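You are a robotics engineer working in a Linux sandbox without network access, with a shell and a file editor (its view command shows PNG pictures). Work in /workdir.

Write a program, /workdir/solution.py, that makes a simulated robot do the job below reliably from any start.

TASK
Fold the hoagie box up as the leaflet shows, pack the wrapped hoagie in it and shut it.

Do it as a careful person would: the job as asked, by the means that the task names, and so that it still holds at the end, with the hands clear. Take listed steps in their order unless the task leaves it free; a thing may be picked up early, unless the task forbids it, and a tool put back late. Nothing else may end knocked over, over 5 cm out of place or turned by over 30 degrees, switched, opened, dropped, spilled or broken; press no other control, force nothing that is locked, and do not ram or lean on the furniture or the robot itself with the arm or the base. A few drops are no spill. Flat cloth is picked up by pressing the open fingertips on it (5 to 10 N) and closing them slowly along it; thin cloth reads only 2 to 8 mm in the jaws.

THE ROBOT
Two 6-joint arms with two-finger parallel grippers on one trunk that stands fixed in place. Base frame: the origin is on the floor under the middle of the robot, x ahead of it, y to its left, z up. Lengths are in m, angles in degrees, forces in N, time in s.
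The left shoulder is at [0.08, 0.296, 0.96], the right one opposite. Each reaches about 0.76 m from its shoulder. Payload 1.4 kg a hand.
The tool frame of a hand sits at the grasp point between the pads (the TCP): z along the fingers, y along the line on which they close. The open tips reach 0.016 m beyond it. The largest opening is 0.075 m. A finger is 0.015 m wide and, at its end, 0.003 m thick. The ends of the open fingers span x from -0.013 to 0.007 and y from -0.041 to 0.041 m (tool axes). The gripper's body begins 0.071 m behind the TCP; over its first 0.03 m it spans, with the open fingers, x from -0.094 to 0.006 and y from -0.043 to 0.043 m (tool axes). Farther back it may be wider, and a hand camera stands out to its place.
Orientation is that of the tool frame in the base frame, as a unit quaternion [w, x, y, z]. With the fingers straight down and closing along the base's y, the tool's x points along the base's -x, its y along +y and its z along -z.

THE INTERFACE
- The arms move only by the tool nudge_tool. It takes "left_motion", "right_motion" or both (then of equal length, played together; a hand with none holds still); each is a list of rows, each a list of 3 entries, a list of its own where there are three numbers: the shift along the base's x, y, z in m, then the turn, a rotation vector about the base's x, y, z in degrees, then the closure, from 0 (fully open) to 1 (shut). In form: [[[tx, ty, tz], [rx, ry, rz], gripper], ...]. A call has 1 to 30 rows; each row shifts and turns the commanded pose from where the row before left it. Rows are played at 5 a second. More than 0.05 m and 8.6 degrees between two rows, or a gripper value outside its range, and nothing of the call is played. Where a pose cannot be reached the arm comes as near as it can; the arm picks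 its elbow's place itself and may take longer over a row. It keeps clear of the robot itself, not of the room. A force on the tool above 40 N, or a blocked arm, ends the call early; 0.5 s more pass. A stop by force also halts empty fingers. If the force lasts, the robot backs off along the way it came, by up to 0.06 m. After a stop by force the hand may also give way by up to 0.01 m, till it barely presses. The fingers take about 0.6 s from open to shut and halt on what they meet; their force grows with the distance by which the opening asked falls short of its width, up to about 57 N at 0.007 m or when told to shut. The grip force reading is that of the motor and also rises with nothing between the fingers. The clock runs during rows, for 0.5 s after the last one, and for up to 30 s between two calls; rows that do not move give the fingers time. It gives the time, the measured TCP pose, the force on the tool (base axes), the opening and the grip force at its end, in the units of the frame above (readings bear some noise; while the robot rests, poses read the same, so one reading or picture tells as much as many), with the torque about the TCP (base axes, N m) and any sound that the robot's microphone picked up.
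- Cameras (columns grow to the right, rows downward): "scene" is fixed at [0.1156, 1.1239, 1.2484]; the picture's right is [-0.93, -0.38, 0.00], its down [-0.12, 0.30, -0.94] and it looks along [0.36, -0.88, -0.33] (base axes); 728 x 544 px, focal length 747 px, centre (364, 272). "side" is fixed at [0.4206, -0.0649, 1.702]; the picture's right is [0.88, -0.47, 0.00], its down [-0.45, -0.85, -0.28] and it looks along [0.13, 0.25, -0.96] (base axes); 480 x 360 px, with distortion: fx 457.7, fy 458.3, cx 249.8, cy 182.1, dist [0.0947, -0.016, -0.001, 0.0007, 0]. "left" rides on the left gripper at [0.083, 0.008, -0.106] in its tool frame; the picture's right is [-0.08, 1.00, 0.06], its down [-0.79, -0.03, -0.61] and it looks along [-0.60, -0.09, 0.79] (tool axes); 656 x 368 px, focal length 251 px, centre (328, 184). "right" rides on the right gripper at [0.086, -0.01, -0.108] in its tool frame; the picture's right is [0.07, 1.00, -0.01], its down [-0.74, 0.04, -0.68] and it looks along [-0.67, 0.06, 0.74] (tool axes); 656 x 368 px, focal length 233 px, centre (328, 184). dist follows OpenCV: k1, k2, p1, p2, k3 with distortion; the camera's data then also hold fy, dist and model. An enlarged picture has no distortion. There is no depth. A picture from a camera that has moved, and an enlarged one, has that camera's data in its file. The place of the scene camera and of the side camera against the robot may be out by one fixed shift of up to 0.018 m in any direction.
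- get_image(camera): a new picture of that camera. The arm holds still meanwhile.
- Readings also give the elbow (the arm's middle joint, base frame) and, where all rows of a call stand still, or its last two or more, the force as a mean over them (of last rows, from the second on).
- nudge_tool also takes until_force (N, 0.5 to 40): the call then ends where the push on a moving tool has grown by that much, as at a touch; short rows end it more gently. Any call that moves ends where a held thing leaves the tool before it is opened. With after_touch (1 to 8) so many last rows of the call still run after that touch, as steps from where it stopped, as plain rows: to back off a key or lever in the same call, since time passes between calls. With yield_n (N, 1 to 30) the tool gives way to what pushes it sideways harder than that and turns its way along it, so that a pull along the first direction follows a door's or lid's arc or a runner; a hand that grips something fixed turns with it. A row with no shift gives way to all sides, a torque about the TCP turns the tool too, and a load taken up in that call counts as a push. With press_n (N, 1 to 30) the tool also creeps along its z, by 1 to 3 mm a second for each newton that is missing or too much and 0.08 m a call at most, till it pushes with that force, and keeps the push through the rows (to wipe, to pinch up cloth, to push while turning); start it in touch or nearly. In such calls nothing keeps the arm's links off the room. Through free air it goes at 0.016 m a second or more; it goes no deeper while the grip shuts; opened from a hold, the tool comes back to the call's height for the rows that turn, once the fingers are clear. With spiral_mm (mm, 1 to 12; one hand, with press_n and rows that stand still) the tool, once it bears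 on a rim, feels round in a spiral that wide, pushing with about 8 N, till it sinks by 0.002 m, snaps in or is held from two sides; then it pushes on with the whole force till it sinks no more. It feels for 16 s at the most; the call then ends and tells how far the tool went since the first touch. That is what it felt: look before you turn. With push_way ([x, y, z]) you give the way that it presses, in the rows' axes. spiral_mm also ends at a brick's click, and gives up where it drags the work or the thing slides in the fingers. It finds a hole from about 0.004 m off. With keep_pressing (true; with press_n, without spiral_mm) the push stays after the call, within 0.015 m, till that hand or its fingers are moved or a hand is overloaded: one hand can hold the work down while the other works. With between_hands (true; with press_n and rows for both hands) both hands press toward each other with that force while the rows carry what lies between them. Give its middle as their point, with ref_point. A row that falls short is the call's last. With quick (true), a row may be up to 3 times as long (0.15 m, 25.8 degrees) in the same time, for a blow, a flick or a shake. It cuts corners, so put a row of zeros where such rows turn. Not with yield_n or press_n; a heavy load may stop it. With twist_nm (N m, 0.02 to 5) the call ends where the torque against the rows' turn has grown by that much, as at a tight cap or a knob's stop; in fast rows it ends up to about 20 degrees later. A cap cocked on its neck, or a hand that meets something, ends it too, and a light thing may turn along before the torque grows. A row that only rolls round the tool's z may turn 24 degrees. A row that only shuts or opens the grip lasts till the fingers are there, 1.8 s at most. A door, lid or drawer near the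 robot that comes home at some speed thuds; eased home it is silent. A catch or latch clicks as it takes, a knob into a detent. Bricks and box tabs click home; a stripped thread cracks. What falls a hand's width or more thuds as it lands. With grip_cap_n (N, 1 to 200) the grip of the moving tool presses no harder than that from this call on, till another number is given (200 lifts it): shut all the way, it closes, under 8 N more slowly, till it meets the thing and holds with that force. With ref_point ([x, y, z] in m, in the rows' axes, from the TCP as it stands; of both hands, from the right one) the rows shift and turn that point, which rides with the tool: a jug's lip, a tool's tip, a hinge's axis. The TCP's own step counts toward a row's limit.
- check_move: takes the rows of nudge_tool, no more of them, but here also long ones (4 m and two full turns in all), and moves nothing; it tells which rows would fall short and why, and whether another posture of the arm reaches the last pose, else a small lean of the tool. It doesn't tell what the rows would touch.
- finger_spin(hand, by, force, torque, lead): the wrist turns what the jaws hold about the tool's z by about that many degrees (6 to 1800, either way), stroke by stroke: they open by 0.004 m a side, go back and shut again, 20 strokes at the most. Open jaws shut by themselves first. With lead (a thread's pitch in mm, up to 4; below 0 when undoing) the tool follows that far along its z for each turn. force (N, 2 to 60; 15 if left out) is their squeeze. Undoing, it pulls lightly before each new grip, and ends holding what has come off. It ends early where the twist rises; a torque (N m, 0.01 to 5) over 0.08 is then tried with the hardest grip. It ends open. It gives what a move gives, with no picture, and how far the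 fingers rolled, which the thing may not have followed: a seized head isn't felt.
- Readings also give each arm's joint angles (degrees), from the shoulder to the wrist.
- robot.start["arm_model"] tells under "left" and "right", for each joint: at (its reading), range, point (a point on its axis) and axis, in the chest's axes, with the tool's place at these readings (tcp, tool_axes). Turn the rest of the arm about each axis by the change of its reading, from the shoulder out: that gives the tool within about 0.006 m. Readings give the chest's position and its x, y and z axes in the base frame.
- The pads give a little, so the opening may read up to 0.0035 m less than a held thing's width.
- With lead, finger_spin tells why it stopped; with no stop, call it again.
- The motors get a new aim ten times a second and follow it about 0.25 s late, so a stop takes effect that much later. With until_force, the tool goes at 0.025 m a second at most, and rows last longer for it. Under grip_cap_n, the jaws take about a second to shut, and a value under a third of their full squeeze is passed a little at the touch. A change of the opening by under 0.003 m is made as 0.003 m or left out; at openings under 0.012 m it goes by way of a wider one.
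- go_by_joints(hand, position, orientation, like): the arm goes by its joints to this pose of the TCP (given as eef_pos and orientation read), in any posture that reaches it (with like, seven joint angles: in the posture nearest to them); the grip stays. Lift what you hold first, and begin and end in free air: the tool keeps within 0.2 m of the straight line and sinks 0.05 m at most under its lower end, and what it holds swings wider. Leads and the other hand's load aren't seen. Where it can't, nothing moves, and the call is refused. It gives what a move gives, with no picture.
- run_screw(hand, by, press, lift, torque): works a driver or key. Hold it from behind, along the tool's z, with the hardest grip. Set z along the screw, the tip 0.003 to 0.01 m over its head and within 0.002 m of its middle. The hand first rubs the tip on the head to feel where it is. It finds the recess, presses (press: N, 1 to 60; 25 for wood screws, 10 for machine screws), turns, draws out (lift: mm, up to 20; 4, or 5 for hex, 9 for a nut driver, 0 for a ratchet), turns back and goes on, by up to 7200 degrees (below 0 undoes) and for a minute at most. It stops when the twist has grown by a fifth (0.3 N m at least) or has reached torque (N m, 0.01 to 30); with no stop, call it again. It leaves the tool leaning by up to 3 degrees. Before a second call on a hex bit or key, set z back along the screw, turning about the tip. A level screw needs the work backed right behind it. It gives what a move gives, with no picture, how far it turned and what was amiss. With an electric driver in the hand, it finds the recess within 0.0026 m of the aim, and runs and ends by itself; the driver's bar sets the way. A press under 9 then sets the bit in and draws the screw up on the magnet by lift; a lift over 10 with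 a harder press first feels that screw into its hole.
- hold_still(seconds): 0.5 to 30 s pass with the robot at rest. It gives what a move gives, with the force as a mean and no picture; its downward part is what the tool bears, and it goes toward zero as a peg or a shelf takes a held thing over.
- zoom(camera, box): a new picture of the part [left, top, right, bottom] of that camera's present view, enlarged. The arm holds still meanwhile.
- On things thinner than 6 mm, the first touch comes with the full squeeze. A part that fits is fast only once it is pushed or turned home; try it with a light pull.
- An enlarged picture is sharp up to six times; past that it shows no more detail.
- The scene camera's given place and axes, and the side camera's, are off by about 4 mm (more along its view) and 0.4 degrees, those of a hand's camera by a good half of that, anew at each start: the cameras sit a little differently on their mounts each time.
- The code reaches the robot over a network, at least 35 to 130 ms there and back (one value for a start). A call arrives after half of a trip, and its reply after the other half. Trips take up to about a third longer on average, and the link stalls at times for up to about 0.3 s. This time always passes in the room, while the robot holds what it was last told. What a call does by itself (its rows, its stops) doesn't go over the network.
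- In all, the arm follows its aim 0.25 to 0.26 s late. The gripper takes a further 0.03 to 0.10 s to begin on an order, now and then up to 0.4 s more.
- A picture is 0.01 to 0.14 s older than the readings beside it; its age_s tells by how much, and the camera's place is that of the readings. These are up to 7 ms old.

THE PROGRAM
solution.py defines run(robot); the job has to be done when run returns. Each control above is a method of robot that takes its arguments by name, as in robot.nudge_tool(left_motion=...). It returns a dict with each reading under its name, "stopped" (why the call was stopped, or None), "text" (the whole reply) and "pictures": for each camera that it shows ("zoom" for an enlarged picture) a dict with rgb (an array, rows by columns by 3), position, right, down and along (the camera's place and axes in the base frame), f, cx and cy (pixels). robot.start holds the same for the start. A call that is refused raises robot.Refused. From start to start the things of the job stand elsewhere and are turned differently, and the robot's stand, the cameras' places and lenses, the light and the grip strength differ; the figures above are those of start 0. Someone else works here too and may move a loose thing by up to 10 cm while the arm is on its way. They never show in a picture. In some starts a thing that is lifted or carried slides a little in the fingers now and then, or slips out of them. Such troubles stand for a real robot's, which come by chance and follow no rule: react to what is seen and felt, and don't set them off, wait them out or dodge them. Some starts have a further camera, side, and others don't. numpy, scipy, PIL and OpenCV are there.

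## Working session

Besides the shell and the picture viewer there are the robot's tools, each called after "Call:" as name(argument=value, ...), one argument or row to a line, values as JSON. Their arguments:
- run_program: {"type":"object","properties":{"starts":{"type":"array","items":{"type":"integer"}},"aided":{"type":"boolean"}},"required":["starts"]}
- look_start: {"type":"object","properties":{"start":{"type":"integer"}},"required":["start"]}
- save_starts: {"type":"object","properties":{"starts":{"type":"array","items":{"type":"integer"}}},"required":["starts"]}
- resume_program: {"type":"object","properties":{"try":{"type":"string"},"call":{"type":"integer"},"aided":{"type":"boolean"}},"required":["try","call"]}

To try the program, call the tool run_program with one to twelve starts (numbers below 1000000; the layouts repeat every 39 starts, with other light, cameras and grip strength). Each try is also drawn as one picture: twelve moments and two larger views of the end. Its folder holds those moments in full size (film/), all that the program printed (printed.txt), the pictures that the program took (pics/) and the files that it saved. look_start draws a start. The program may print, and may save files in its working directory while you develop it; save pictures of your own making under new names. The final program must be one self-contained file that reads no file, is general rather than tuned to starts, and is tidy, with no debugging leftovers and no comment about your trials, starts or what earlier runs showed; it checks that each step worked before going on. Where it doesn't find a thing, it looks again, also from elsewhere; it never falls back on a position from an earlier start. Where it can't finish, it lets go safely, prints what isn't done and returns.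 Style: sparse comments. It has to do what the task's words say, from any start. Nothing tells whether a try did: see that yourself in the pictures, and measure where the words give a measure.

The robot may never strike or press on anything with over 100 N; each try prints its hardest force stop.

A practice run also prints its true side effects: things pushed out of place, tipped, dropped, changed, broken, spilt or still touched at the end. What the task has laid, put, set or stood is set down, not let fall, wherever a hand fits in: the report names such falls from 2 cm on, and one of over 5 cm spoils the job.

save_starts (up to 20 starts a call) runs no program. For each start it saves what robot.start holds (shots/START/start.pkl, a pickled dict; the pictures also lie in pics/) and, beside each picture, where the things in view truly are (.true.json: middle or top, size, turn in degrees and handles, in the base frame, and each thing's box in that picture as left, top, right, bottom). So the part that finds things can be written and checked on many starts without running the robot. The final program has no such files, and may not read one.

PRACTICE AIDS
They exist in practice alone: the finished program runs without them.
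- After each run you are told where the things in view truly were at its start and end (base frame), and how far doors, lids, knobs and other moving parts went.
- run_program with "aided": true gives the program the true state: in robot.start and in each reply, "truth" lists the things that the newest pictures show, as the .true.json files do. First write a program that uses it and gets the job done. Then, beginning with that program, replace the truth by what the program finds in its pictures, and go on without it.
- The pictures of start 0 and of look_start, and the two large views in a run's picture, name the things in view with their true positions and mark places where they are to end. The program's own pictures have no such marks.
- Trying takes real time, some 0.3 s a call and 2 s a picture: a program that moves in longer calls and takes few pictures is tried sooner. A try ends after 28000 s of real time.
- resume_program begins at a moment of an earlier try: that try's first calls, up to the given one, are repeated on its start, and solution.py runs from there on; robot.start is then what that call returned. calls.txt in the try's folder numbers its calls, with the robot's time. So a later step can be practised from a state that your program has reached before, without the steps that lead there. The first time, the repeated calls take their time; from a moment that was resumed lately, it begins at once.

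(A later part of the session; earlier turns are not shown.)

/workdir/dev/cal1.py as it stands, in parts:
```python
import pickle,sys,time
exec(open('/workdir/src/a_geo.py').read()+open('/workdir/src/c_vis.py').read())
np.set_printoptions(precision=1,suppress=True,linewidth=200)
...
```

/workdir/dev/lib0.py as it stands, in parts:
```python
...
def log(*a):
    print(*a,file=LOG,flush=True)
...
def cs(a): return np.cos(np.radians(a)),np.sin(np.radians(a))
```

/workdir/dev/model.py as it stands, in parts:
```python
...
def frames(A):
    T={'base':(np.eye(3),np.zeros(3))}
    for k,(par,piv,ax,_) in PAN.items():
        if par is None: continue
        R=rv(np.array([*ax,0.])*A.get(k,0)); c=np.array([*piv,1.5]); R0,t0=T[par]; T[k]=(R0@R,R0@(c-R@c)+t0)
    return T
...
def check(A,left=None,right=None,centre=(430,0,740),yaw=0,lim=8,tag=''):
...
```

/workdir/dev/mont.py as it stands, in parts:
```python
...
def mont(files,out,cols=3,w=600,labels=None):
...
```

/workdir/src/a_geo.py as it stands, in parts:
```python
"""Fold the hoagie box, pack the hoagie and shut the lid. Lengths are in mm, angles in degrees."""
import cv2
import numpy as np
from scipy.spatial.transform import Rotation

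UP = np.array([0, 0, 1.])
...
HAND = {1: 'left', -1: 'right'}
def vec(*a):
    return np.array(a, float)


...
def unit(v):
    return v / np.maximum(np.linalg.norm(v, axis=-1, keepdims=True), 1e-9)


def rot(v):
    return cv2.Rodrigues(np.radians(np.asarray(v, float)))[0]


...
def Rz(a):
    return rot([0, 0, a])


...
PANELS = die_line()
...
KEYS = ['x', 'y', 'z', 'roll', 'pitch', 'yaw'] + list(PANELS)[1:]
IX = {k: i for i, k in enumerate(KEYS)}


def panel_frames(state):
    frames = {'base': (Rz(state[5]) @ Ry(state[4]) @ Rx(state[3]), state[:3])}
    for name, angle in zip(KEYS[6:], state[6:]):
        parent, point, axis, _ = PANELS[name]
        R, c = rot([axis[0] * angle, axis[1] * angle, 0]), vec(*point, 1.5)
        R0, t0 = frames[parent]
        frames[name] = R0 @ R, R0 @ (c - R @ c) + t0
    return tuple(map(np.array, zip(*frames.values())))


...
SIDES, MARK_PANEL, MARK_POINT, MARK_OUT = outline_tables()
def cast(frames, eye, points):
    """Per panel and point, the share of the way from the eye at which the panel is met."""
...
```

View /workdir/view/m.png

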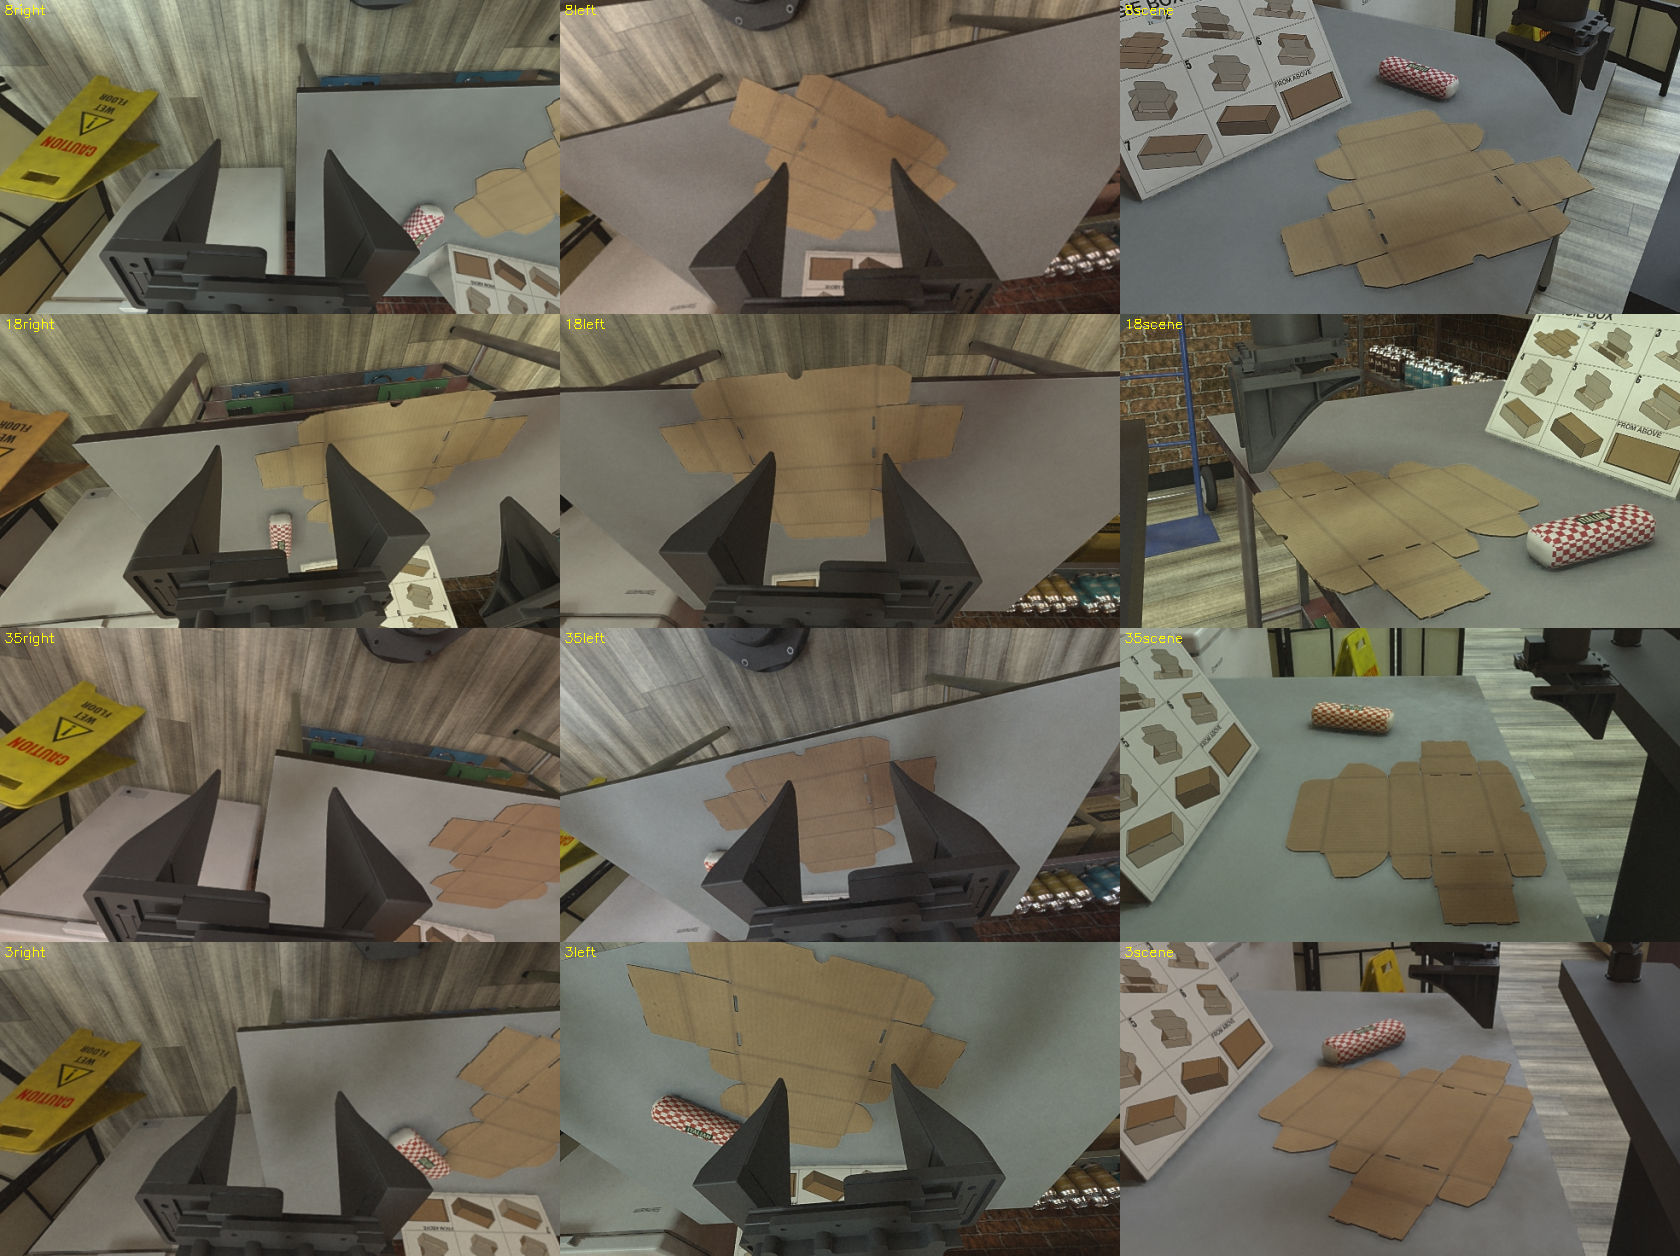

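```bash
cd /workdir && python3 - <<'P'
s=open('src/a_geo.py').read()
s=s.replace("import cv2\nimport numpy as np\n","from collections import namedtuple\n\nimport cv2\nimport numpy as np\nfrom scipy.linalg import block_diag\nfrom scipy.optimize import minimize\n")
s=s.replace('''IX = {k: i for i, k in enumerate(KEYS)}
''','''IX = {k: i for i, k in enumerate(KEYS)}
N_BOX = len(KEYS)


def lineage(name):
    return [name] + lineage(PANELS[name][0]) if name else []


CARRIED = np.array([[k in lineage(name) for k in KEYS[6:]] for name in PANELS])
CREASE_POINT = np.array([(*p[1], 1.5) for p in PANELS.values()])
CREASE_AXIS = np.array([(*p[2], 0.) for p in PANELS.values()])
''')
s+='''

def place(frames, panel, points):
    return np.einsum('nij,nj->ni', frames[0][panel], points) + frames[1][panel]
'''
open('src/a_geo.py','w').write(s)
P
cat > src/b_arm.py <<'P'


# ---------------------------------------------------------------- the arms
# Poses are those of the fingertips.

STIFFNESS = vec(80, 80, 80, 10, 10, 10) * 1000 / 57.3
FINGER = np.array([(-1, 2, -4, 8), (-4, 3, -15, 11), (-9, 5, -28, 17), (-17, 8, -44, 25),
                   (-12, 11, -64, 24), (-45, 11, -64, 25), (-78, 11, -72, 22)], float)
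PALM = np.array([(x, y, -98, 27) for x in (-12, -45, -78) for y in (-28, 0, 28)]
                + [(-44, 0, -h, 38) for h in (130, 165, 200)]
                + [(10, 0, -128, 16), (35, 0, -128, 16), (87, 0, -120, 32)], float)


def arm_axes(side, tip, R):
    """A point on the axis of each joint, and the axes."""
    z = R[:, 2]
    wrist, foot = tip - 182 * z - 44 * R[:, 0], vec(60, 300 * side, 960)
    out = unit((wrist - foot) * [1, 1, 0])
    n = vec(-out[1], out[0], 0)
    link = unit(z - n * (z @ n))
    shoulder, knuckle = foot + 20 * out, wrist - 74 * link
    span = knuckle - shoulder
    far = np.clip(np.linalg.norm(span), 30, 515)
    rise = np.arctan2(span[2], span @ out) + np.arccos((264 ** 2 + far ** 2 - 252.3 ** 2) / (528 * far))
    elbow = shoulder + 264 * (out * np.cos(rise) + UP * np.sin(rise))
    return np.array([foot, shoulder, elbow, knuckle, wrist, wrist]), np.array([UP, n, n, n, np.cross(n, link), z])


def bent(side, tip, R, angles):
    """The pose after the joints have turned on by these angles."""
    for point, axis, angle in list(zip(*arm_axes(side, tip, R), angles))[::-1]:
        turn = rot(axis * angle)
        tip, R = point + turn @ (tip - point), turn @ R
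    return tip, R


def loaded(side, tip, R, force):
    """The aim at which the soft arm, held at this pose, pushes with this force."""
    points, axes = arm_axes(side, tip, R)
    return bent(side, tip, R, np.cross(axes, tip - points) @ force / STIFFNESS)


def angle_about(axis, a, b):
    return np.degrees(np.arctan2(np.cross(a, b) @ axis, a @ b))


def reachable(side, tip, R):
    """The orientation nearest to R in which the arm gets to the tip."""
    for _ in range(90):
        (_, shoulder, elbow, knuckle, wrist, _), axes = arm_axes(side, tip, R)
        pitch = angle_about(axes[3], knuckle - elbow, wrist - knuckle) - 13.8
        roll = angle_about(axes[5], axes[4], R[:, 0])
        if np.linalg.norm(knuckle - shoulder) > 508 or pitch > 85:
            R = rot(-axes[3]) @ R
        elif pitch < -85:
            R = rot(axes[3]) @ R
        elif abs(roll) > 115:
            R = rot(-np.sign(roll) * axes[5]) @ R
        else:
            break
    return R


def arm_spheres(side, tip, R, gap):
    finger = FINGER + [0, gap / 2, 0, 0]
    hand = np.vstack([finger, finger * [1, -1, 1, 1], PALM])
    hand[:, :3] = hand[:, :3] @ R.T + tip
    points = arm_axes(side, tip, R)[0]
    links = np.vstack([np.linspace(a, b, n) for a, b, n in zip(points[1:], points[2:], (7, 7, 3))])
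    return np.vstack([hand, np.c_[links, np.full(len(links), 50)]])
P
cat > src/c_vis.py <<'P'


# ---------------------------------------------------------------- seeing
# A camera's errors: six joint angles, a shift of its foot, a shift and a turn on its mount.

CAMERAS = ('left', 'right', 'scene', 'side')
ERRORS = {name: slice(N_BOX + 15 * i, N_BOX + 15 * i + 15) for i, name in enumerate(CAMERAS)}
HAND_SPREAD = vec(1.5, 1.5, 1.5, 3, 3, 3, 10, 10, 10, 2, 2, 2, .25, .25, .25)
FIXED_SPREAD = vec(*[.01] * 6, 10, 10, 10, 4, 4, 6, .4, .4, .4)
HAND_PLAY = vec(.12, .12, .12, .3, .3, .3, .5, .5, .5, *[.01] * 6)
FIXED_PLAY = vec(*[.01] * 6, .7, .7, .7, *[.01] * 6)


class View:
    """One picture, its camera and the spheres that stand for the arms in it."""

    def __init__(self, name, picture, poses, spheres):
        self.name, self.rgb = name, np.asarray(picture['rgb'])
        self.f, self.centre = picture['f'], vec(picture['cx'], picture['cy']) - .5
        if picture.get('dist') is not None:
            K = np.array([[self.f, 0, picture['cx']], [0, self.f, picture['cy']], [0, 0, 1.]])
            lens = K * [[1, 1, 1], [1, picture.get('fy', self.f) / self.f, 1], [1, 1, 1]]
            self.rgb = cv2.undistort(self.rgb, lens, np.array(picture['dist'], float), None, K)
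        light = np.log(cv2.GaussianBlur(self.rgb.astype(np.float32), (0, 0), .9) + 6)
        self.warm = light[..., 0] - light[..., 2]
        self.red = light[..., 0] - light[..., 1]
        self.light = light.mean(-1)
        eye = np.array(picture['position']) * 1000
        axes = Rotation.from_matrix(np.array([picture[k] for k in ('right', 'down', 'along')]).T).as_matrix()
        self.side = {'left': 1, 'right': -1}.get(name, 0)
        self.carrier = tip, R = poses[self.side] if self.side else (eye, axes)
        self.mount = (eye - tip) @ R, R.T @ axes
        self.spheres = spheres
        self.adjust(np.zeros(15))

    def adjust(self, errors):
        """Place the camera, and note how each of its errors would move it further."""
        tip, R = bent(self.side, *self.carrier, errors[:6]) if self.side else self.carrier
        eye = tip + R @ (self.mount[0] + errors[9:12])
        self.eye, self.R = eye + errors[6:9], R @ rot(errors[12:]) @ self.mount[1]
        self.sway = np.zeros((15, 6))
        self.sway[6:9, :3], self.sway[9:12, :3], self.sway[12:, 3:] = np.eye(3), R.T, R.T / 57.3
        if self.side:
            points, axes = arm_axes(self.side, tip, R)
            self.sway[:6] = np.c_[np.cross(axes, eye - points), axes] / 57.3
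            self.own = tip + errors[6:9], R

    def project(self, points):
        q = (points - self.eye) @ self.R
        return self.centre + self.f * q[..., :2] / np.maximum(q[..., 2:], 1)

    def on_level(self, pixel, z):
        ray = self.R @ vec(*(pixel - self.centre), self.f)
        return self.eye + ray * (z - self.eye[2]) / min(ray[2], -1e-3)

    def within(self, pixels, margin=0):
        return ((pixels >= margin) & (pixels <= vec(*self.light.shape[::-1]) - 1 - margin)).all(-1)

    def shows(self, points):
        spheres = self.spheres(self)
        ray, centre = points - self.eye, spheres[:, :3] - self.eye
        outside = (centre * centre).sum(1) - spheres[:, 3] ** 2
        along = unit(ray) @ centre.T
        near = np.clip(along, 0, np.linalg.norm(ray, axis=-1, keepdims=True))
        hidden = ((outside > 0) & (outside - 2 * near * along + near ** 2 < 0)).any(-1)
        return ~hidden & self.within(self.project(points), 4)
P
```

```text
(no output)
```

```bash
cd /workdir && cat > src/c_vis.py <<'P'


# ---------------------------------------------------------------- seeing
# A camera's errors: six joint angles, a shift of its foot, a shift and a turn on its mount.

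CAMERAS = ('left', 'right', 'scene', 'side')
ERRORS = {name: slice(N_BOX + 15 * i, N_BOX + 15 * i + 15) for i, name in enumerate(CAMERAS)}
HAND_SPREAD = vec(1.5, 1.5, 1.5, 3, 3, 3, 10, 10, 10, 2, 2, 2, .25, .25, .25)
FIXED_SPREAD = vec(*[.01] * 6, 10, 10, 10, 4, 4, 6, .4, .4, .4)
HAND_PLAY = vec(.12, .12, .12, .3, .3, .3, .5, .5, .5, *[.01] * 6)
FIXED_PLAY = vec(*[.01] * 6, .7, .7, .7, *[.01] * 6)


class View:
    """One picture, its camera and the spheres that stand for the arms in it."""

    def __init__(self, name, picture, read_poses, errors, spheres):
        self.name, self.rgb = name, np.asarray(picture['rgb'])
        self.f, self.centre = picture['f'], vec(picture['cx'], picture['cy']) - .5
        if picture.get('dist') is not None:
            K = np.array([[self.f, 0, picture['cx']], [0, self.f, picture['cy']], [0, 0, 1.]])
            lens = K * [[1, 1, 1], [1, picture.get('fy', self.f) / self.f, 1], [1, 1, 1]]
            self.rgb = cv2.undistort(self.rgb, lens, np.array(picture['dist'], float), None, K)
        light = np.log(cv2.GaussianBlur(self.rgb.astype(np.float32), (0, 0), .9) + 6)
        self.warm = light[..., 0] - light[..., 2]
        self.red = light[..., 0] - light[..., 1]
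        self.light = light.mean(-1)
        eye = np.array(picture['position']) * 1000
        axes = Rotation.from_matrix(np.array([picture[k] for k in ('right', 'down', 'along')]).T).as_matrix()
        self.side = {'left': 1, 'right': -1}.get(name, 0)
        self.carrier = tip, R = read_poses[self.side] if self.side else (eye, axes)
        self.mount = (eye - tip) @ R, R.T @ axes
        self.adjust(errors)
        self.spheres, self.radii = (spheres[:, :3] - self.eye) @ self.R, spheres[:, 3]

    def adjust(self, errors):
        """Place the camera, and note how each of its errors would move it further."""
        tip, R = bent(self.side, *self.carrier, errors[:6]) if self.side else self.carrier
        eye = tip + R @ (self.mount[0] + errors[9:12])
        self.eye, self.R = eye + errors[6:9], R @ rot(errors[12:]) @ self.mount[1]
        self.sway = np.zeros((15, 6))
        self.sway[6:9, :3], self.sway[9:12, :3], self.sway[12:, 3:] = np.eye(3), R.T, R.T / 57.3
        if self.side:
            points, axes = arm_axes(self.side, tip, R)
            self.sway[:6] = np.c_[np.cross(axes, eye - points), axes] / 57.3

    def project(self, points):
        q = (points - self.eye) @ self.R
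        return self.centre + self.f * q[..., :2] / np.maximum(q[..., 2:], 1)

    def on_level(self, pixel, z):
        ray = self.R @ vec(*(pixel - self.centre), self.f)
        return self.eye + ray * (z - self.eye[2]) / min(ray[2], -1e-3)

    def within(self, pixels, margin=0):
        return ((pixels >= margin) & (pixels <= vec(*self.light.shape[::-1]) - 1 - margin)).all(-1)

    def shows(self, points):
        ray = (points - self.eye) @ self.R
        outside = (self.spheres ** 2).sum(1) - self.radii ** 2
        along = unit(ray) @ self.spheres.T
        near = np.clip(along, 0, np.linalg.norm(ray, axis=-1, keepdims=True))
        hidden = ((outside > 0) & (outside - 2 * near * along + near ** 2 < 0)).any(-1)
        return ~hidden & self.within(self.project(points), 4)


def pick(image, pixels):
    p = pixels.reshape(len(pixels), -1, 2).astype(np.float32)
    return cv2.remap(image, p, None, cv2.INTER_LINEAR, borderMode=cv2.BORDER_REPLICATE).reshape(pixels.shape[:-1])


class Edges:
    """The marks on the outlines of the panels that a view should show."""

    def __init__(self, view, state):
        self.view, self.state, self.frames = view, state, (frames := panel_frames(state))
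        eye, R = view.eye, frames[0][MARK_PANEL]
        at = place(frames, MARK_PANEL, MARK_POINT)
        out, face = np.einsum('nij,nj->ni', R, MARK_OUT), R[:, :, 2]
        along = np.cross(face, out)
        across = unit(np.cross(along, at - eye))
        across *= np.where((across * out).sum(1) < 0, -1, 1)[:, None]
        every = np.arange(len(at))
        met, beyond = cast(frames, eye, at), cast(frames, eye, at + 4 * across)
        met[MARK_PANEL, every] = beyond[MARK_PANEL, every] = np.inf
        other, rim = beyond.argmin(0), np.isinf(beyond.min(0))
        normal = frames[0][other][:, :, 2]
        flush = ~rim & (abs((normal * face).sum(1)) > .9) & (abs(((at - frames[1][other]) * normal).sum(1) - 1.5) < 5)
        keep = ((met.min(0) > 1 - 2.5 / np.linalg.norm(at - eye, axis=1)) & ~flush & view.shows(at)
                & (np.linalg.norm(np.cross(along, unit(at - eye)), axis=1) > .25))
        self.panel, self.rim, self.outward = MARK_PANEL[keep], rim[keep], across[keep]
        self.at = (at + 1.5 * np.sign((across * face).sum(1))[:, None] * face)[keep]
        self.pixels = view.project(self.at)
        step = view.project(self.at + along[keep]) - self.pixels
        self.along, self.weight = unit(step), np.minimum(np.linalg.norm(step, axis=1) * 1.4, 1)
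        self.across = self.along[:, ::-1] * [1, -1]
        scale = ((view.project(self.at + self.outward) - self.pixels) * self.across).sum(1)
        self.across, self.scale = self.across * np.sign(scale)[:, None], abs(scale)

    def slopes(self):
        """How the marks move across their edges, in pixels, with the box's state and the camera's errors."""
        (R, t), g = self.frames, self.outward * self.scale[:, None]
        axes = np.vstack([R[0, :, 0], Rz(self.state[5])[:, 1], UP, np.einsum('kij,kj->ki', R, CREASE_AXIS)[1:]])
        pivots = np.vstack([t[[0, 0, 0]], place(self.frames, slice(None), CREASE_POINT)[1:]])
        turns = (np.cross(self.at, g) @ axes.T - g @ np.cross(axes, pivots).T) / 57.3
        turns[:, 3:] *= CARRIED[self.panel]
        return np.c_[g, turns], -np.c_[g, np.cross(self.at - self.view.eye, g)] @ self.view.sway.T

    def search(self, reach):
        """How far across each mark the picture's edge lies, and how sure that is."""
        n = int(2.5 * np.max(reach)) + 3
        d = np.arange(-n, n + 1.)
        grid = (self.pixels[:, None, None] + d[:, None, None] * self.across[:, None, None]
                + vec(-2, 0, 2)[:, None] * self.along[:, None, None])
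        warm, light = (np.gradient(pick(im, grid).mean(-1), axis=1) for im in (self.view.warm, self.view.light))
        edge = np.where(self.rim[:, None], np.maximum(-warm, 0) / .06, abs(light) / .035)
        before, after = np.roll(edge, 1, 1), np.roll(edge, -1, 1)
        spot = d + np.clip((before - after) / (2 * np.minimum(before - 2 * edge + after, -1e-6)), -.5, .5)
        pull = ((edge >= before) & (edge > after)) * edge ** 4 / (1 + edge ** 4)
        pull *= np.exp(-.5 * (spot / reach[:, None]) ** 2)
        return (pull * spot).sum(1) / (pull.sum(1) + 1e-9), pull.max(1)


def fit(views, mean, cov, start):
    """Draw the box and the cameras onto the edges in the views: new mean, covariance and each view's agreement."""
    n = len(mean)
    cov = block_diag(cov, *(np.diag((HAND_PLAY if v.side else FIXED_PLAY) ** 2) for v in views))
    prior, (mean, x) = np.linalg.inv(cov), (np.r_[a, np.zeros(len(cov) - n)] for a in (mean, start))
    for share in (1, 1, .7, .5, .35, .25, .15, .08, 0, 0):
        H, g, agreement = prior.copy(), prior @ (mean - x), np.zeros((len(views), 2))
        for i, view in enumerate(views):
            own = slice(n + 15 * i, n + 15 * i + 15)
            view.adjust(x[ERRORS[view.name]] + x[own])
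            edges = Edges(view, x[:N_BOX])
            if len(edges.at):
                box, camera = edges.slopes()
                J, ix = np.c_[box, camera, camera], np.r_[:N_BOX, ERRORS[view.name], own]
                spread = np.sqrt(((J @ cov[np.ix_(ix, ix)]) * J).sum(1))
                reach = np.hypot(share * np.minimum(spread, 16 * np.maximum(edges.scale, 1)), np.hypot(1.2, edges.scale))
                offset, sure = edges.search(reach)
                weight = sure * edges.weight / reach ** 2
                H[np.ix_(ix, ix)] += J.T @ (J * weight[:, None])
                g[ix] += J.T @ (weight * offset)
                agreement[i] = sure @ edges.weight, edges.weight.sum()
        x = x + np.linalg.solve(H, g)
    return x[:n], np.linalg.inv(H)[:n, :n], agreement


def sweep(view, state, span, turn):
    """The place on the table at which the box's outline best divides the view into card and not card."""
    edges = Edges(view, state, armless=True)
    at, out = edges.at[edges.rim][::2] - state[:3], edges.outward[edges.rim][::2]
    if len(at) < 10:
        return state, 0
    out = out * (3 / np.minimum(edges.scale[edges.rim][::2], .4))[:, None]
    warm, steps, best = cv2.GaussianBlur(view.warm, (0, 0), 2), np.arange(-span, span + 1, 7.), (state, 0)
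    shifts = np.stack(np.meshgrid(steps, steps, 0), -1).reshape(-1, 1, 3) + state[:3]
    for yaw in np.arange(-turn, turn + 1, 3):
        inner, outer = (view.project(shifts + (at + k * out) @ Rz(yaw).T) for k in (-1, 1))
        score = (np.clip((pick(warm, inner) - pick(warm, outer)) / .3, -1, 1) * view.within(inner)).mean(1)
        if score.max() > best[1]:
            best = np.r_[shifts[score.argmax(), 0], state[3:5], state[5] + yaw, state[6:]], score.max()
    return best
P
python3 - <<'P'
s=open('/workdir/src/c_vis.py').read()
s=s.replace("def __init__(self, view, state):","def __init__(self, view, state, whole=False):").replace("& ~flush & view.shows(at)","& ~flush & (whole or view.shows(at))").replace("armless=True","whole=True")
open('/workdir/src/c_vis.py','w').write(s)
P
cat > dev/vt.py <<'P'
import pickle,sys,time,json,glob
exec(''.join(open('/workdir/src/'+f).read() for f in ('a_geo.py','b_arm.py','c_vis.py')))
np.set_printoptions(precision=1,suppress=True,linewidth=200)
def rposes(r):
    P={}
    for s,h in HAND.items():
        q=r[h+'_orientation']; R=Rotation.from_quat([*q[1:],q[0]]).as_matrix(); P[s]=(np.array(r[h+'_eef_pos'])*1000+16*R[:,2],R)
    return P
def mkview(name,pic,r,mean):
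    P=rposes(r); S=[]
    for s,h in HAND.items():
        e=mean[ERRORS[h]]; p,R=bent(s,*P[s],e[:6]); S.append(arm_spheres(s,p+e[6:9],R,r[h+'_opening']*1000))
    return View(name,pic,P,mean[ERRORS[name]],np.vstack(S))
def shot(n):
    r=pickle.load(open(f'/workdir/shots/{n}/start.pkl','rb')); T={}
    for f in glob.glob(f'/workdir/shots/{n}/pics/*.true.json'): T.update({t['name']:t for t in json.load(open(f))['things']})
    return r,T
def draw(v,x,g=.7):
    E=Edges(v,x[:N_BOX]); im=(255*(v.rgb[...,::-1]/255.)**g).astype(np.uint8)
    for p,r in zip(E.pixels,E.rim): cv2.circle(im,tuple((p*16).astype(int)),20,(0,255,0) if r else (255,0,255),-1,cv2.LINE_AA,4)
    return im
P
cat > /tmp/t1.py <<'P'
exec(open('/workdir/dev/vt.py').read())
OUT={}
for n in range(39):
    r,T=shot(n); t0=time.time(); b=T['hoagie box']; tr=np.r_[np.array(b['centre'])*1000-[0,0,1.5],(b['yaw']+180)%180-90]
    mean=np.zeros(N_BOX+60); mean[:3]=400,130,740; cov=np.diag(np.r_[200,200,12,.01,.01,40,[.01]*16,HAND_SPREAD,HAND_SPREAD,FIXED_SPREAD,FIXED_SPREAD]**2)
    V=[mkview(c,r['pictures'][c],r,mean) for c in CAMERAS if c in r['pictures']]
    S=[sweep(v,mean[:N_BOX],210,51) for v in V]
    V=[v for v,s in zip(V,S) if s[1]>.4]; sc=[round(float(s[1]),2) for s in S]; S=[s[0] for s in S if s[1]>.4]
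    x=mean.copy(); x[:N_BOX]=np.median(S,0)
    for v,s in zip(V,S): x[ERRORS[v.name]][6:9]=x[:3]-s[:3]
    t1=time.time(); x,P,a=fit(V,mean,cov,x); OUT[n]=x,P
    print(n,sc,[int(np.linalg.norm(s[:2]-tr[:2])) for s in S],'err',x[[0,1,2,5]]-tr,(10*a[:,0]/a[:,1]).round().astype(int),f'{t1-t0:.1f} {time.time()-t1:.1f}')
pickle.dump(OUT,open('/tmp/t1.pkl','wb'))
P
python3 /tmp/t1.py
```

```text
0 [0.67, 0.38, 0.64, 0.55] [6, 39, 6] err [ 0.5 -0.3 -7.5 -0.4] [5 8 5] 6.0 0.1
1 [0.74, 0.36, 0.77, 0.6] [15, 11, 3] err [ 1.  -2.3 -5.9  0.2] [6 7 7] 5.7 0.1
2 [0.73, 0.52, 0.82, 0.82] [8, 22, 17, 4] err [-4.1  2.1 -9.1 -0.2] [8 8 8 8] 5.9 0.2
3 [0.81, 0.36, 0.96, 0.88] [13, 6, 1] err [ 2.1 -1.8 -5.6  0.3] [8 8 8] 6.1 0.1
4 [0.67, 0.21, 0.69, 0.65] [6, 9, 13] err [ 3.1  0.5 -6.8  0.3] [7 7 6] 6.3 0.2
5 [0.57, 0.38, 0.83, 0.74] [17, 32, 15] err [ 1.8 -4.9 -3.9  0.2] [8 8 8] 6.5 0.2
6 [0.4, 0.64, 0.88, 0.76] [31, 12, 12, 3] err [ 4.4  0.9 -2.5 -0.3] [8 8 8 8] 6.2 0.2
7 [0.56, 0.22, 0.81, 0.79] [17, 22, 8] err [-5.6 -0.2 -6.2 -0.6] [7 8 8] 5.9 0.1
8 [0.41, 0.32, 0.81, 0.8] [13, 19, 5] err [ 4.8  1.8 -4.8 -0.2] [6 8 8] 6.2 0.1
9 [0.51, 0.21, 0.64, 0.56] [14, 19, 8] err [ 3.2 -1.2 -5.6 -0.1] [6 7 5] 6.1 0.1
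10 [0.76, 0.76, 0.73, 0.65] [19, 11, 34, 3] err [ 0.8  2.4 -3.   0.2] [7 8 8 7] 6.3 0.2
11 [0.72, 0.7, 0.49, 0.44] [14, 23, 54, 9] err [-1.6 -1.9 -4.8 -0. ] [6 6 8 5] 6.0 0.2
12 [0.53, 0.54, 0.93, 0.65] [28, 28, 14, 0] err [ 0.4 -2.7 -2.8  0.1] [7 7 8 8] 6.1 0.2
13 [0.76, 0.26, 0.83, 0.53] [1, 10, 6] err [ 4.3 -1.  -9.5  0.3] [7 7 6] 6.2 0.1
14 [0.74, 0.51, 0.94, 0.8] [8, 36, 8, 8] err [-2.2  0.7 -7.2 -0.1] [8 7 8 7] 6.1 0.2
15 [0.37, 0.41, 0.83, 0.67] [47, 19, 4] err [ 1.9 -2.2 -9.1 -0.3] [7 7 7] 5.7 0.1
16 [0.67, 0.37, 0.56, 0.86] [10, 26, 4] err [ 2.4  2.3 -4.2  0.1] [8 7 8] 6.3 0.2
17 [0.74, 0.44, 0.87, 0.67] [4, 29, 6, 4] err [ 5.3 -0.2 -9.4 -0.3] [7 6 7 6] 6.1 0.2
18 [0.67, 0.58, 0.83, 0.7] [10, 29, 6, 1] err [ 2.2 -1.4 -4.8 -0.1] [6 6 7 7] 6.2 0.2
19 [0.75, 0.44, 0.76, 0.61] [6, 12, 15, 6] err [ 0.9 -0.5 -8.5 -0.4] [7 6 7 6] 6.3 0.2
20 [0.75, 0.53, 0.87, 0.85] [4, 18, 11, 9] err [-1.1 -2.5 -9.   0.2] [8 8 8 8] 5.9 0.2
21 [0.56, 0.19, 0.5, 0.58] [26, 41, 5] err [-3.9  3.7 -5.7  0. ] [7 7 6] 6.3 0.1
22 [0.76, 0.72, 0.94, 0.84] [15, 17, 9, 2] err [ 2.5  0.6 -5.2  0.1] [8 8 8 8] 6.2 0.2
23 [0.67, 0.33, 0.85, 0.7] [7, 2, 2] err [-0.4  3.4 -9.5  0.4] [7 8 6] 6.2 0.1
24 [0.61, 0.32, 0.86, 0.57] [10, 14, 5] err [-1.8 -0.2 -5.1 -0.4] [7 7 6] 6.0 0.1
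25 [0.71, 0.48, 0.79, 0.8] [12, 21, 36, 7] err [ 0.2  1.1 -4.6  0.4] [8 7 9 8] 6.0 0.2
26 [0.69, 0.53, 0.93, 0.73] [12, 6, 12, 12] err [ 3.2  2.8 -4.5  0.4] [7 7 8 7] 6.0 0.2
27 [0.83, 0.31, 0.86, 0.87] [16, 22, 8] err [ 2.3  0.1 -9.7  0.2] [8 8 8] 6.4 0.1
28 [0.73, 0.53, 0.96, 0.92] [1, 26, 8, 1] err [ 0.7  1.3 -6.9  0.1] [8 8 9 8] 5.9 0.2
29 [0.56, 0.43, 0.84, 0.6] [11, 28, 13, 3] err [-2.6 -0.4 -7.6  0.2] [8 8 8 6] 6.3 0.2
30 [0.71, 0.44, 0.6, 0.56] [8, 27, 23, 9] err [ 5.4  1.8 -5.  -0.2] [6 6 6 6] 6.1 0.2
31 [0.67, 0.37, 0.77, 0.79] [12, 22, 11] err [-1.1  1.9 -7.6  0.1] [8 8 8] 6.2 0.1
32 [0.64, 0.23, 0.89, 0.81] [21, 11, 5] err [-0.6 -2.  -6.4  0.2] [8 8 7] 6.1 0.1
33 [0.53, 0.29, 0.87, 0.68] [14, 12, 3] err [ 0.4  0.6 -9.2  0.1] [6 7 8] 5.9 0.1
34 [0.68, 0.33, 0.94, 0.85] [15, 5, 9] err [ 2.3  2.4 -9.2 -0.1] [7 8 7] 5.9 0.1
35 [0.68, 0.56, 0.66, 0.73] [5, 18, 38, 5] err [ 2.7  2.8 -2.6  0.1] [8 8 8 7] 5.9 0.2
36 [0.56, 0.24, 0.78, 0.62] [27, 15, 5] err [-4.2  2.6 -6.7  0.2] [7 7 6] 6.0 0.1
37 [0.69, 0.39, 0.75, 0.83] [12, 23, 10] err [-1.2  5.8 -9.1 -0.2] [8 8 8] 6.0 0.1
38 [0.73, 0.37, 0.88, 0.69] [2, 5, 7] err [ 3.3 -3.5 -6.8  0.4] [7 7 6] 6.3 0.2
```

```bash
cd /workdir && cat >> src/c_vis.py <<'P'


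def table_edge(sights, z):
    """The table's front edge, as its x at y = 0 and its turn, from pairs of a view and the box's state."""
    xs, ys = np.arange(120, 480.), np.arange(-300, 600., 8)
    grid = np.stack(np.meshgrid(xs, ys, z), -1)[:, :, 0]
    votes = np.zeros(grid.shape[:2])
    for view, state in sights:
        coarse = grid[:, 2::4].reshape(-1, 3)
        bare = view.shows(coarse) & np.isinf(cast(panel_frames(state), view.eye, coarse).min(0))
        bare = cv2.erode(bare.reshape(len(ys), -1).astype(np.uint8), np.ones((3, 7))).repeat(4, 1)
        colour = np.stack([pick(im, view.project(grid)) for im in (view.light, view.warm)])
        across, inside = (np.linalg.norm(np.roll(colour, a, 2) - np.roll(colour, b, 2), axis=0)
                          for a, b in ((-1, 1), (-5, -16)))
        votes += bare * across / (across + .2) / (1 + (inside / .08) ** 2)
    lines = [(x, turn) for x in np.arange(150, 440.) for turn in np.arange(-15, 15, .25)]
    x, turn = np.array(lines).T[..., None]
    columns = np.clip(np.round(x - ys * np.tan(np.radians(turn)) - xs[0]), 0, len(xs) - 20).astype(int)
    score = (votes[np.arange(len(ys)), columns] * (columns > 0)).sum(1)
    return lines[score.argmax()] if score.max() > 5 else None
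P
cat > /tmp/t2.py <<'P'
exec(open('/workdir/dev/vt.py').read()); sys.path.insert(0,'/workdir/dev'); from mont import mont
OUT=pickle.load(open('/tmp/t1.pkl','rb')); ims=[]; L={}
for n in range(39):
    r,T=shot(n); x,P=OUT[n]
    V={c:mkview(c,r['pictures'][c],r,x) for c in CAMERAS}
    e=table_edge([(V[c],x[:N_BOX]) for c in ('left','scene')],x[2]); e2=table_edge([(V['side'],x[:N_BOX])],x[2]); h=T['wrapped hoagie']
    Q=Rz(e[1]); hp=(np.array(h['centre'])*1000-[e[0],0,0])@Q; bp=(x[:3]-[e[0],0,0])@Q; L[n]=(e,x[[0,1,2,5]],np.r_[np.array(h['centre'])*1000,h['yaw']])
    print(n,np.array(e),np.array(e2)-e if e2 else None,'box',bp[:2].astype(int),int(x[5]-e[1]),'hoagie',hp[:2].astype(int),int(h['yaw']-e[1]),end=' |' if n%2==0 else '\n')
    g=np.stack(np.meshgrid(np.arange(900,130,-4.),np.arange(600,-560,-4.),x[2],indexing='ij'),-1)[:,:,0]
    im=cv2.remap(V['side'].rgb[...,::-1].copy(),V['side'].project(g).astype(np.float32),None,1)
    pt=lambda X,Y:(int((600-Y)/4),int((900-X)/4)); t=np.tan(np.radians(e[1]))
    cv2.line(im,pt(e[0]-600*t,600),pt(e[0]+500*t,-500),(0,0,255)); cv2.circle(im,pt(400,0),3,(255,0,0),-1); ims.append(im)
pickle.dump(L,open('/workdir/dev/layouts.pkl','wb'))
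mont(ims,'/workdir/view/m.png',7,250)
P
python3 /tmp/t2.py
```

```text
0 [341.    6.8] [-191.   -6.] box [121  87] 7 hoagie [ 344 -133] -24 |1 [257.   -5.8] [-98.   6.] box [115 128] 4 hoagie [308 -87] -27
2 [306.  -1.] [-2.  -0.2] box [164  96] 1 hoagie [ 333 -136] 21 |3 [266.    3.8] [-110.    -3.5] box [150 105] -21 hoagie [ 289 -147] 45
4 [305.    5.2] [ 1.  -0.2] box [172 180] 33 hoagie [ 334 -105] -23 |5 [278.    4.5] [ 0.  -0.2] box [135  43] 8 hoagie [ 313 -245] -8
6 [327.   -1.5] [-177.    2.] box [149  16] -5 hoagie [ 320 -199] -33 |7 [229.   -3.8] [0.  0.2] box [166 102] 17 hoagie [ 351 -211] 15
8 [318.    6.8] [-159.    -6.8] box [163 291] -41 hoagie [357 -37] -8 |9 [303.    4.2] [-143.   -4.] box [125 227] -19 hoagie [294 -13] -11
10 [289.   6.] [-139.    -5.8] box [159  79] -7 hoagie [ 310 -172] -16 |11 [271.   -4.5] [-116.     4.5] box [125  35] -18 hoagie [ 348 -206] -19
12 [201.   -6.2] [-44.    6.5] box [137  58] 19 hoagie [ 334 -173] 17 |13 [286.   1.] [0. 0.] box [115 205] -6 hoagie [347 -47] 7
14 [247.    5.8] [ 0.  -0.2] box [163 129] 6 hoagie [ 315 -126] 4 |15 [365.    2.2] [-1.  0.] box [124 202] 15 hoagie [357 -18] -7
16 [253.   -0.2] [-102.     0.2] box [116 147] 7 hoagie [318 -89] -7 |17 [276.  -7.] [1.  0.2] box [171  89] -2 hoagie [ 279 -198] -13
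18 [359.    5.8] [-196.    -6.2] box [ 94 163] 3 hoagie [326 -53] -3 |19 [250.    6.2] [2. 0.] box [131 106] 13 hoagie [ 350 -131] 0
20 [314.   5.] [-162.   -5.] box [150  67] -12 hoagie [ 329 -189] 26 |21 [190.    5.8] [0.  0.5] box [165  59] 2 hoagie [ 324 -221] -25
22 [338.   -2.5] [-188.     2.8] box [124  57] 3 hoagie [ 347 -117] 30 |23 [294.    4.5] [-143.    -4.2] box [104 131] 14 hoagie [ 347 -137] -44
24 [287.   1.] [0. 0.] box [147 236] -8 hoagie [296 -10] -2 |25 [311.   -1.5] [-160.     1.5] box [122 148] 0 hoagie [309 -83] -15
26 [304.   5.] [2. 0.] box [171 236] 10 hoagie [366   3] 23 |27 [215.  -4.] [-65.   4.] box [155 147] -9 hoagie [ 336 -100] -37
28 [263.    1.2] [0. 0.] box [173  91] 0 hoagie [ 350 -142] 11 |29 [163.    0.2] [-10.   -0.2] box [139 203] 0 hoagie [389 -55] 14
30 [309.  -4.] [-155.    4.] box [102  49] -5 hoagie [ 305 -171] -8 |31 [253.    6.2] [-1.  0.] box [148 244] -20 hoagie [316  -1] 8
32 [253.   -3.5] [0. 0.] box [133 126] -6 hoagie [ 352 -156] -33 |33 [213.   0.] [1.  0.2] box [148 151] -9 hoagie [342 -97] -27
34 [253.   -0.5] [-103.     0.5] box [152 216] -20 hoagie [ 358 -106] -10 |35 [380.    3.5] [-229.    -3.5] box [130 227] 0 hoagie [316 -98] -15
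36 [272.   4.] [-118.    -3.8] box [141 171] -20 hoagie [332 -71] 29 |37 [264.    0.5] [2.  0.2] box [138 180] -21 hoagie [310 -96] 3
38 [172.   0.] [-22.   -1.8] box [168 121] -16 hoagie [ 325 -157] -9 |
```

View /workdir/view/m.png

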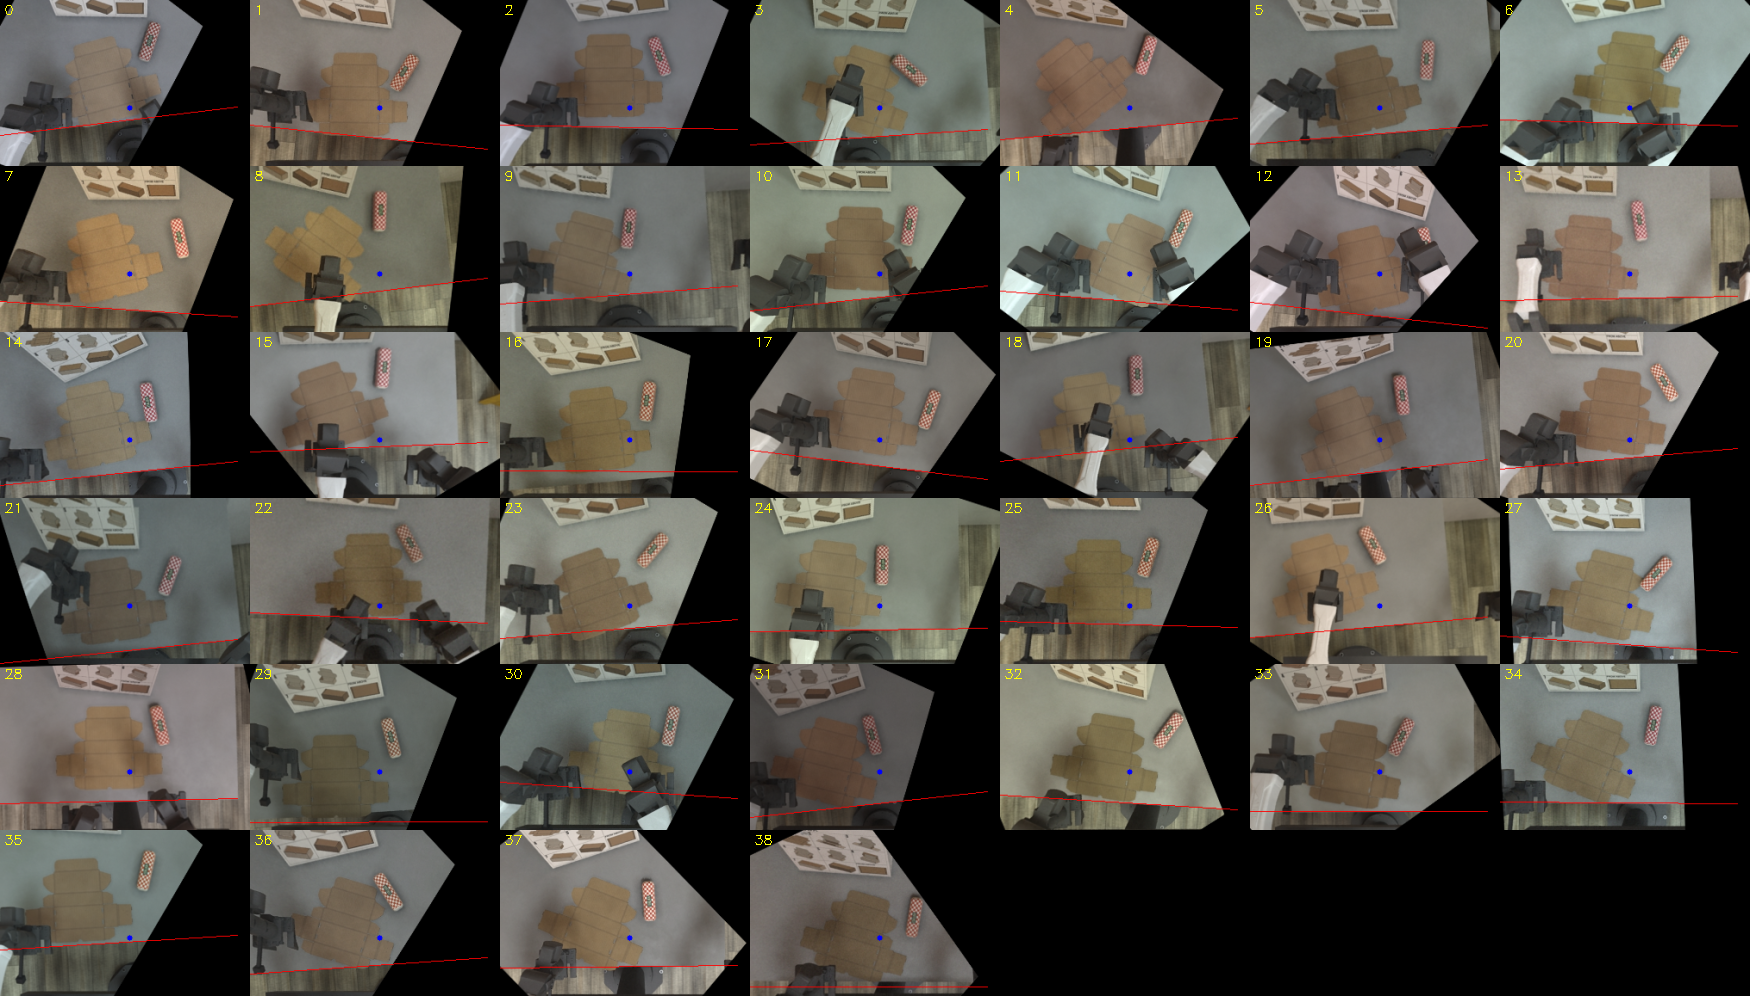

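```bash
cd /workdir && cat >> src/c_vis.py <<'P'


def wrapper_points():
    x, a = (g.ravel() for g in np.meshgrid(np.linspace(-78, 78, 27), np.arange(0, 360, 20)))
    c, s = cs(a + x * 7)
    return np.c_[x, 27 * np.sign(c) * abs(c) ** .7, 22 * np.sign(s) * abs(s) ** .7], np.c_[0 * x, c, s]


WRAPPER, WRAPPER_OUT = wrapper_points()


def find_hoagie(views, box, z, loose=False):
    """Middle and turn of the hoagie, from its red check. It lies at height z, or anywhere near it if loose."""
    frames, masks, seeds = panel_frames(box), [], []
    for view in views:
        cell = int(np.clip(14 * view.f / np.linalg.norm(view.eye - vec(550, -100, z)), 5, 25)) | 1
        square = np.ones((cell, cell), np.uint8)
        redness = view.red - .45 * view.warm
        swing = (cv2.morphologyEx(redness, cv2.MORPH_CLOSE, square) - cv2.morphologyEx(redness, cv2.MORPH_OPEN, square))
        mask = cv2.morphologyEx((swing > .13).astype(np.uint8), cv2.MORPH_OPEN, square)
        masks.append(cv2.GaussianBlur(mask.astype(np.float32), (0, 0), cell / 5) - .45)
        seeds += [view.on_level(c, z) for c in cv2.connectedComponentsWithStats(mask)[3][1:]]

    def misfit(pose):
        R, total = Rz(pose[2]), 0
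        points = WRAPPER @ R.T + vec(*pose[:2], pose[3] if loose else z)
        for view, mask in zip(views, masks):
            facing = np.maximum((unit(view.eye - points) * (WRAPPER_OUT @ R.T)).sum(1), 0)
            seen = view.shows(points) & (cast(frames, view.eye, points).min(0) > 1)
            total += (facing * seen) @ pick(mask, view.project(points)) / facing.sum()
        return -total

    seeds = [vec(*p[:2], yaw, z) for p in seeds if 150 < p[0] < 900 and abs(p[1]) < 550 for yaw in range(0, 180, 30)]
    if not seeds:
        return None
    best = min(seeds, key=misfit)[:3 + loose]
    for size in (15, 5):
        simplex = best + np.vstack([0 * best, size * np.eye(len(best))])
        best = minimize(misfit, best, method='Nelder-Mead', options={'initial_simplex': simplex, 'xatol': .3, 'fatol': 1}).x
    DBG.update(masks=masks, score=-misfit(best))
    return (vec(*best[:2], best[3] if loose else z), best[2]) if misfit(best) < -.15 else None
P
cat > /tmp/t3.py <<'P'
exec(open('/workdir/dev/vt.py').read()); sys.path.insert(0,'/workdir/dev'); from mont import mont
OUT=pickle.load(open('/tmp/t1.pkl','rb')); ims=[]; DBG={}
for n in range(39):
    r,T=shot(n); x,P=OUT[n]; h=T['wrapped hoagie']; hc=np.array(h['centre'])*1000+x[:3]-np.array(T['hoagie box']['centre'])*1000
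    V={c:mkview(c,r['pictures'][c],r,x) for c in CAMERAS}; t0=time.time()
    f=find_hoagie([V['scene']],x[:N_BOX],x[2]+22.5)
    print(n,None if f is None else np.r_[f[0][:2]-hc[:2],(f[1]-h['yaw']+90)%180-90].round().astype(int),f"{DBG['score']:.2f}",end=' | ')
    v=V['scene']; c=v.project(hc); im=cv2.getRectSubPix(v.rgb[...,::-1].copy(),(180,100),tuple(c)); m=cv2.getRectSubPix(DBG['masks'][0],(180,100),tuple(c))
    cv2.drawContours(im,cv2.findContours((m>0).astype(np.uint8),cv2.RETR_LIST,cv2.CHAIN_APPROX_NONE)[0],-1,(0,255,0)); ims.append(im)
print(time.time()-t0)
mont(ims,'/workdir/view/m.png',8,190)
P
python3 /tmp/t3.py
```

```text
0 None -0.02 | 1 None 0.00 | 2 [-2  4  2] 0.48 | 3 [ 5 11 16] 0.24 | 4 None 0.24 | 5 None 0.24 | 6 [3 7 0] 0.35 | 7 [  0 -10 -19] 0.26 | 8 [ -1  -1 -20] 0.17 | 9 [-19  -2 -17] 0.21 | 10 [ -2   2 -16] 0.26 | 11 None 0.11 | 12 None -0.11 | 13 None -0.11 | 14 [-29   2 -64] 0.16 | 15 [ -3   7 -25] 0.24 | 16 None -0.33 | 17 None 0.09 | 18 [-3  5  3] 0.46 | 19 [-4  0  2] 0.49 | 20 None 0.49 | 21 [-35  -6  86] 0.18 | 22 None 0.18 | 23 [ 5  2 -2] 0.40 | 24 [  1 -11  -3] 0.37 | 25 None 0.37 | 26 None 0.37 | 27 None -0.30 | 28 [ -5   8 -25] 0.22 | 29 None 0.22 | 30 [-5  3  3] 0.37 | 31 None 0.37 | 32 None 0.37 | 33 None 0.00 | 34 [-3 -8 -3] 0.37 | 35 None 0.37 | 36 None 0.37 | 37 [ -1  -1 -17] 0.24 | 38 None -0.12 | 0.10983037948608398
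```

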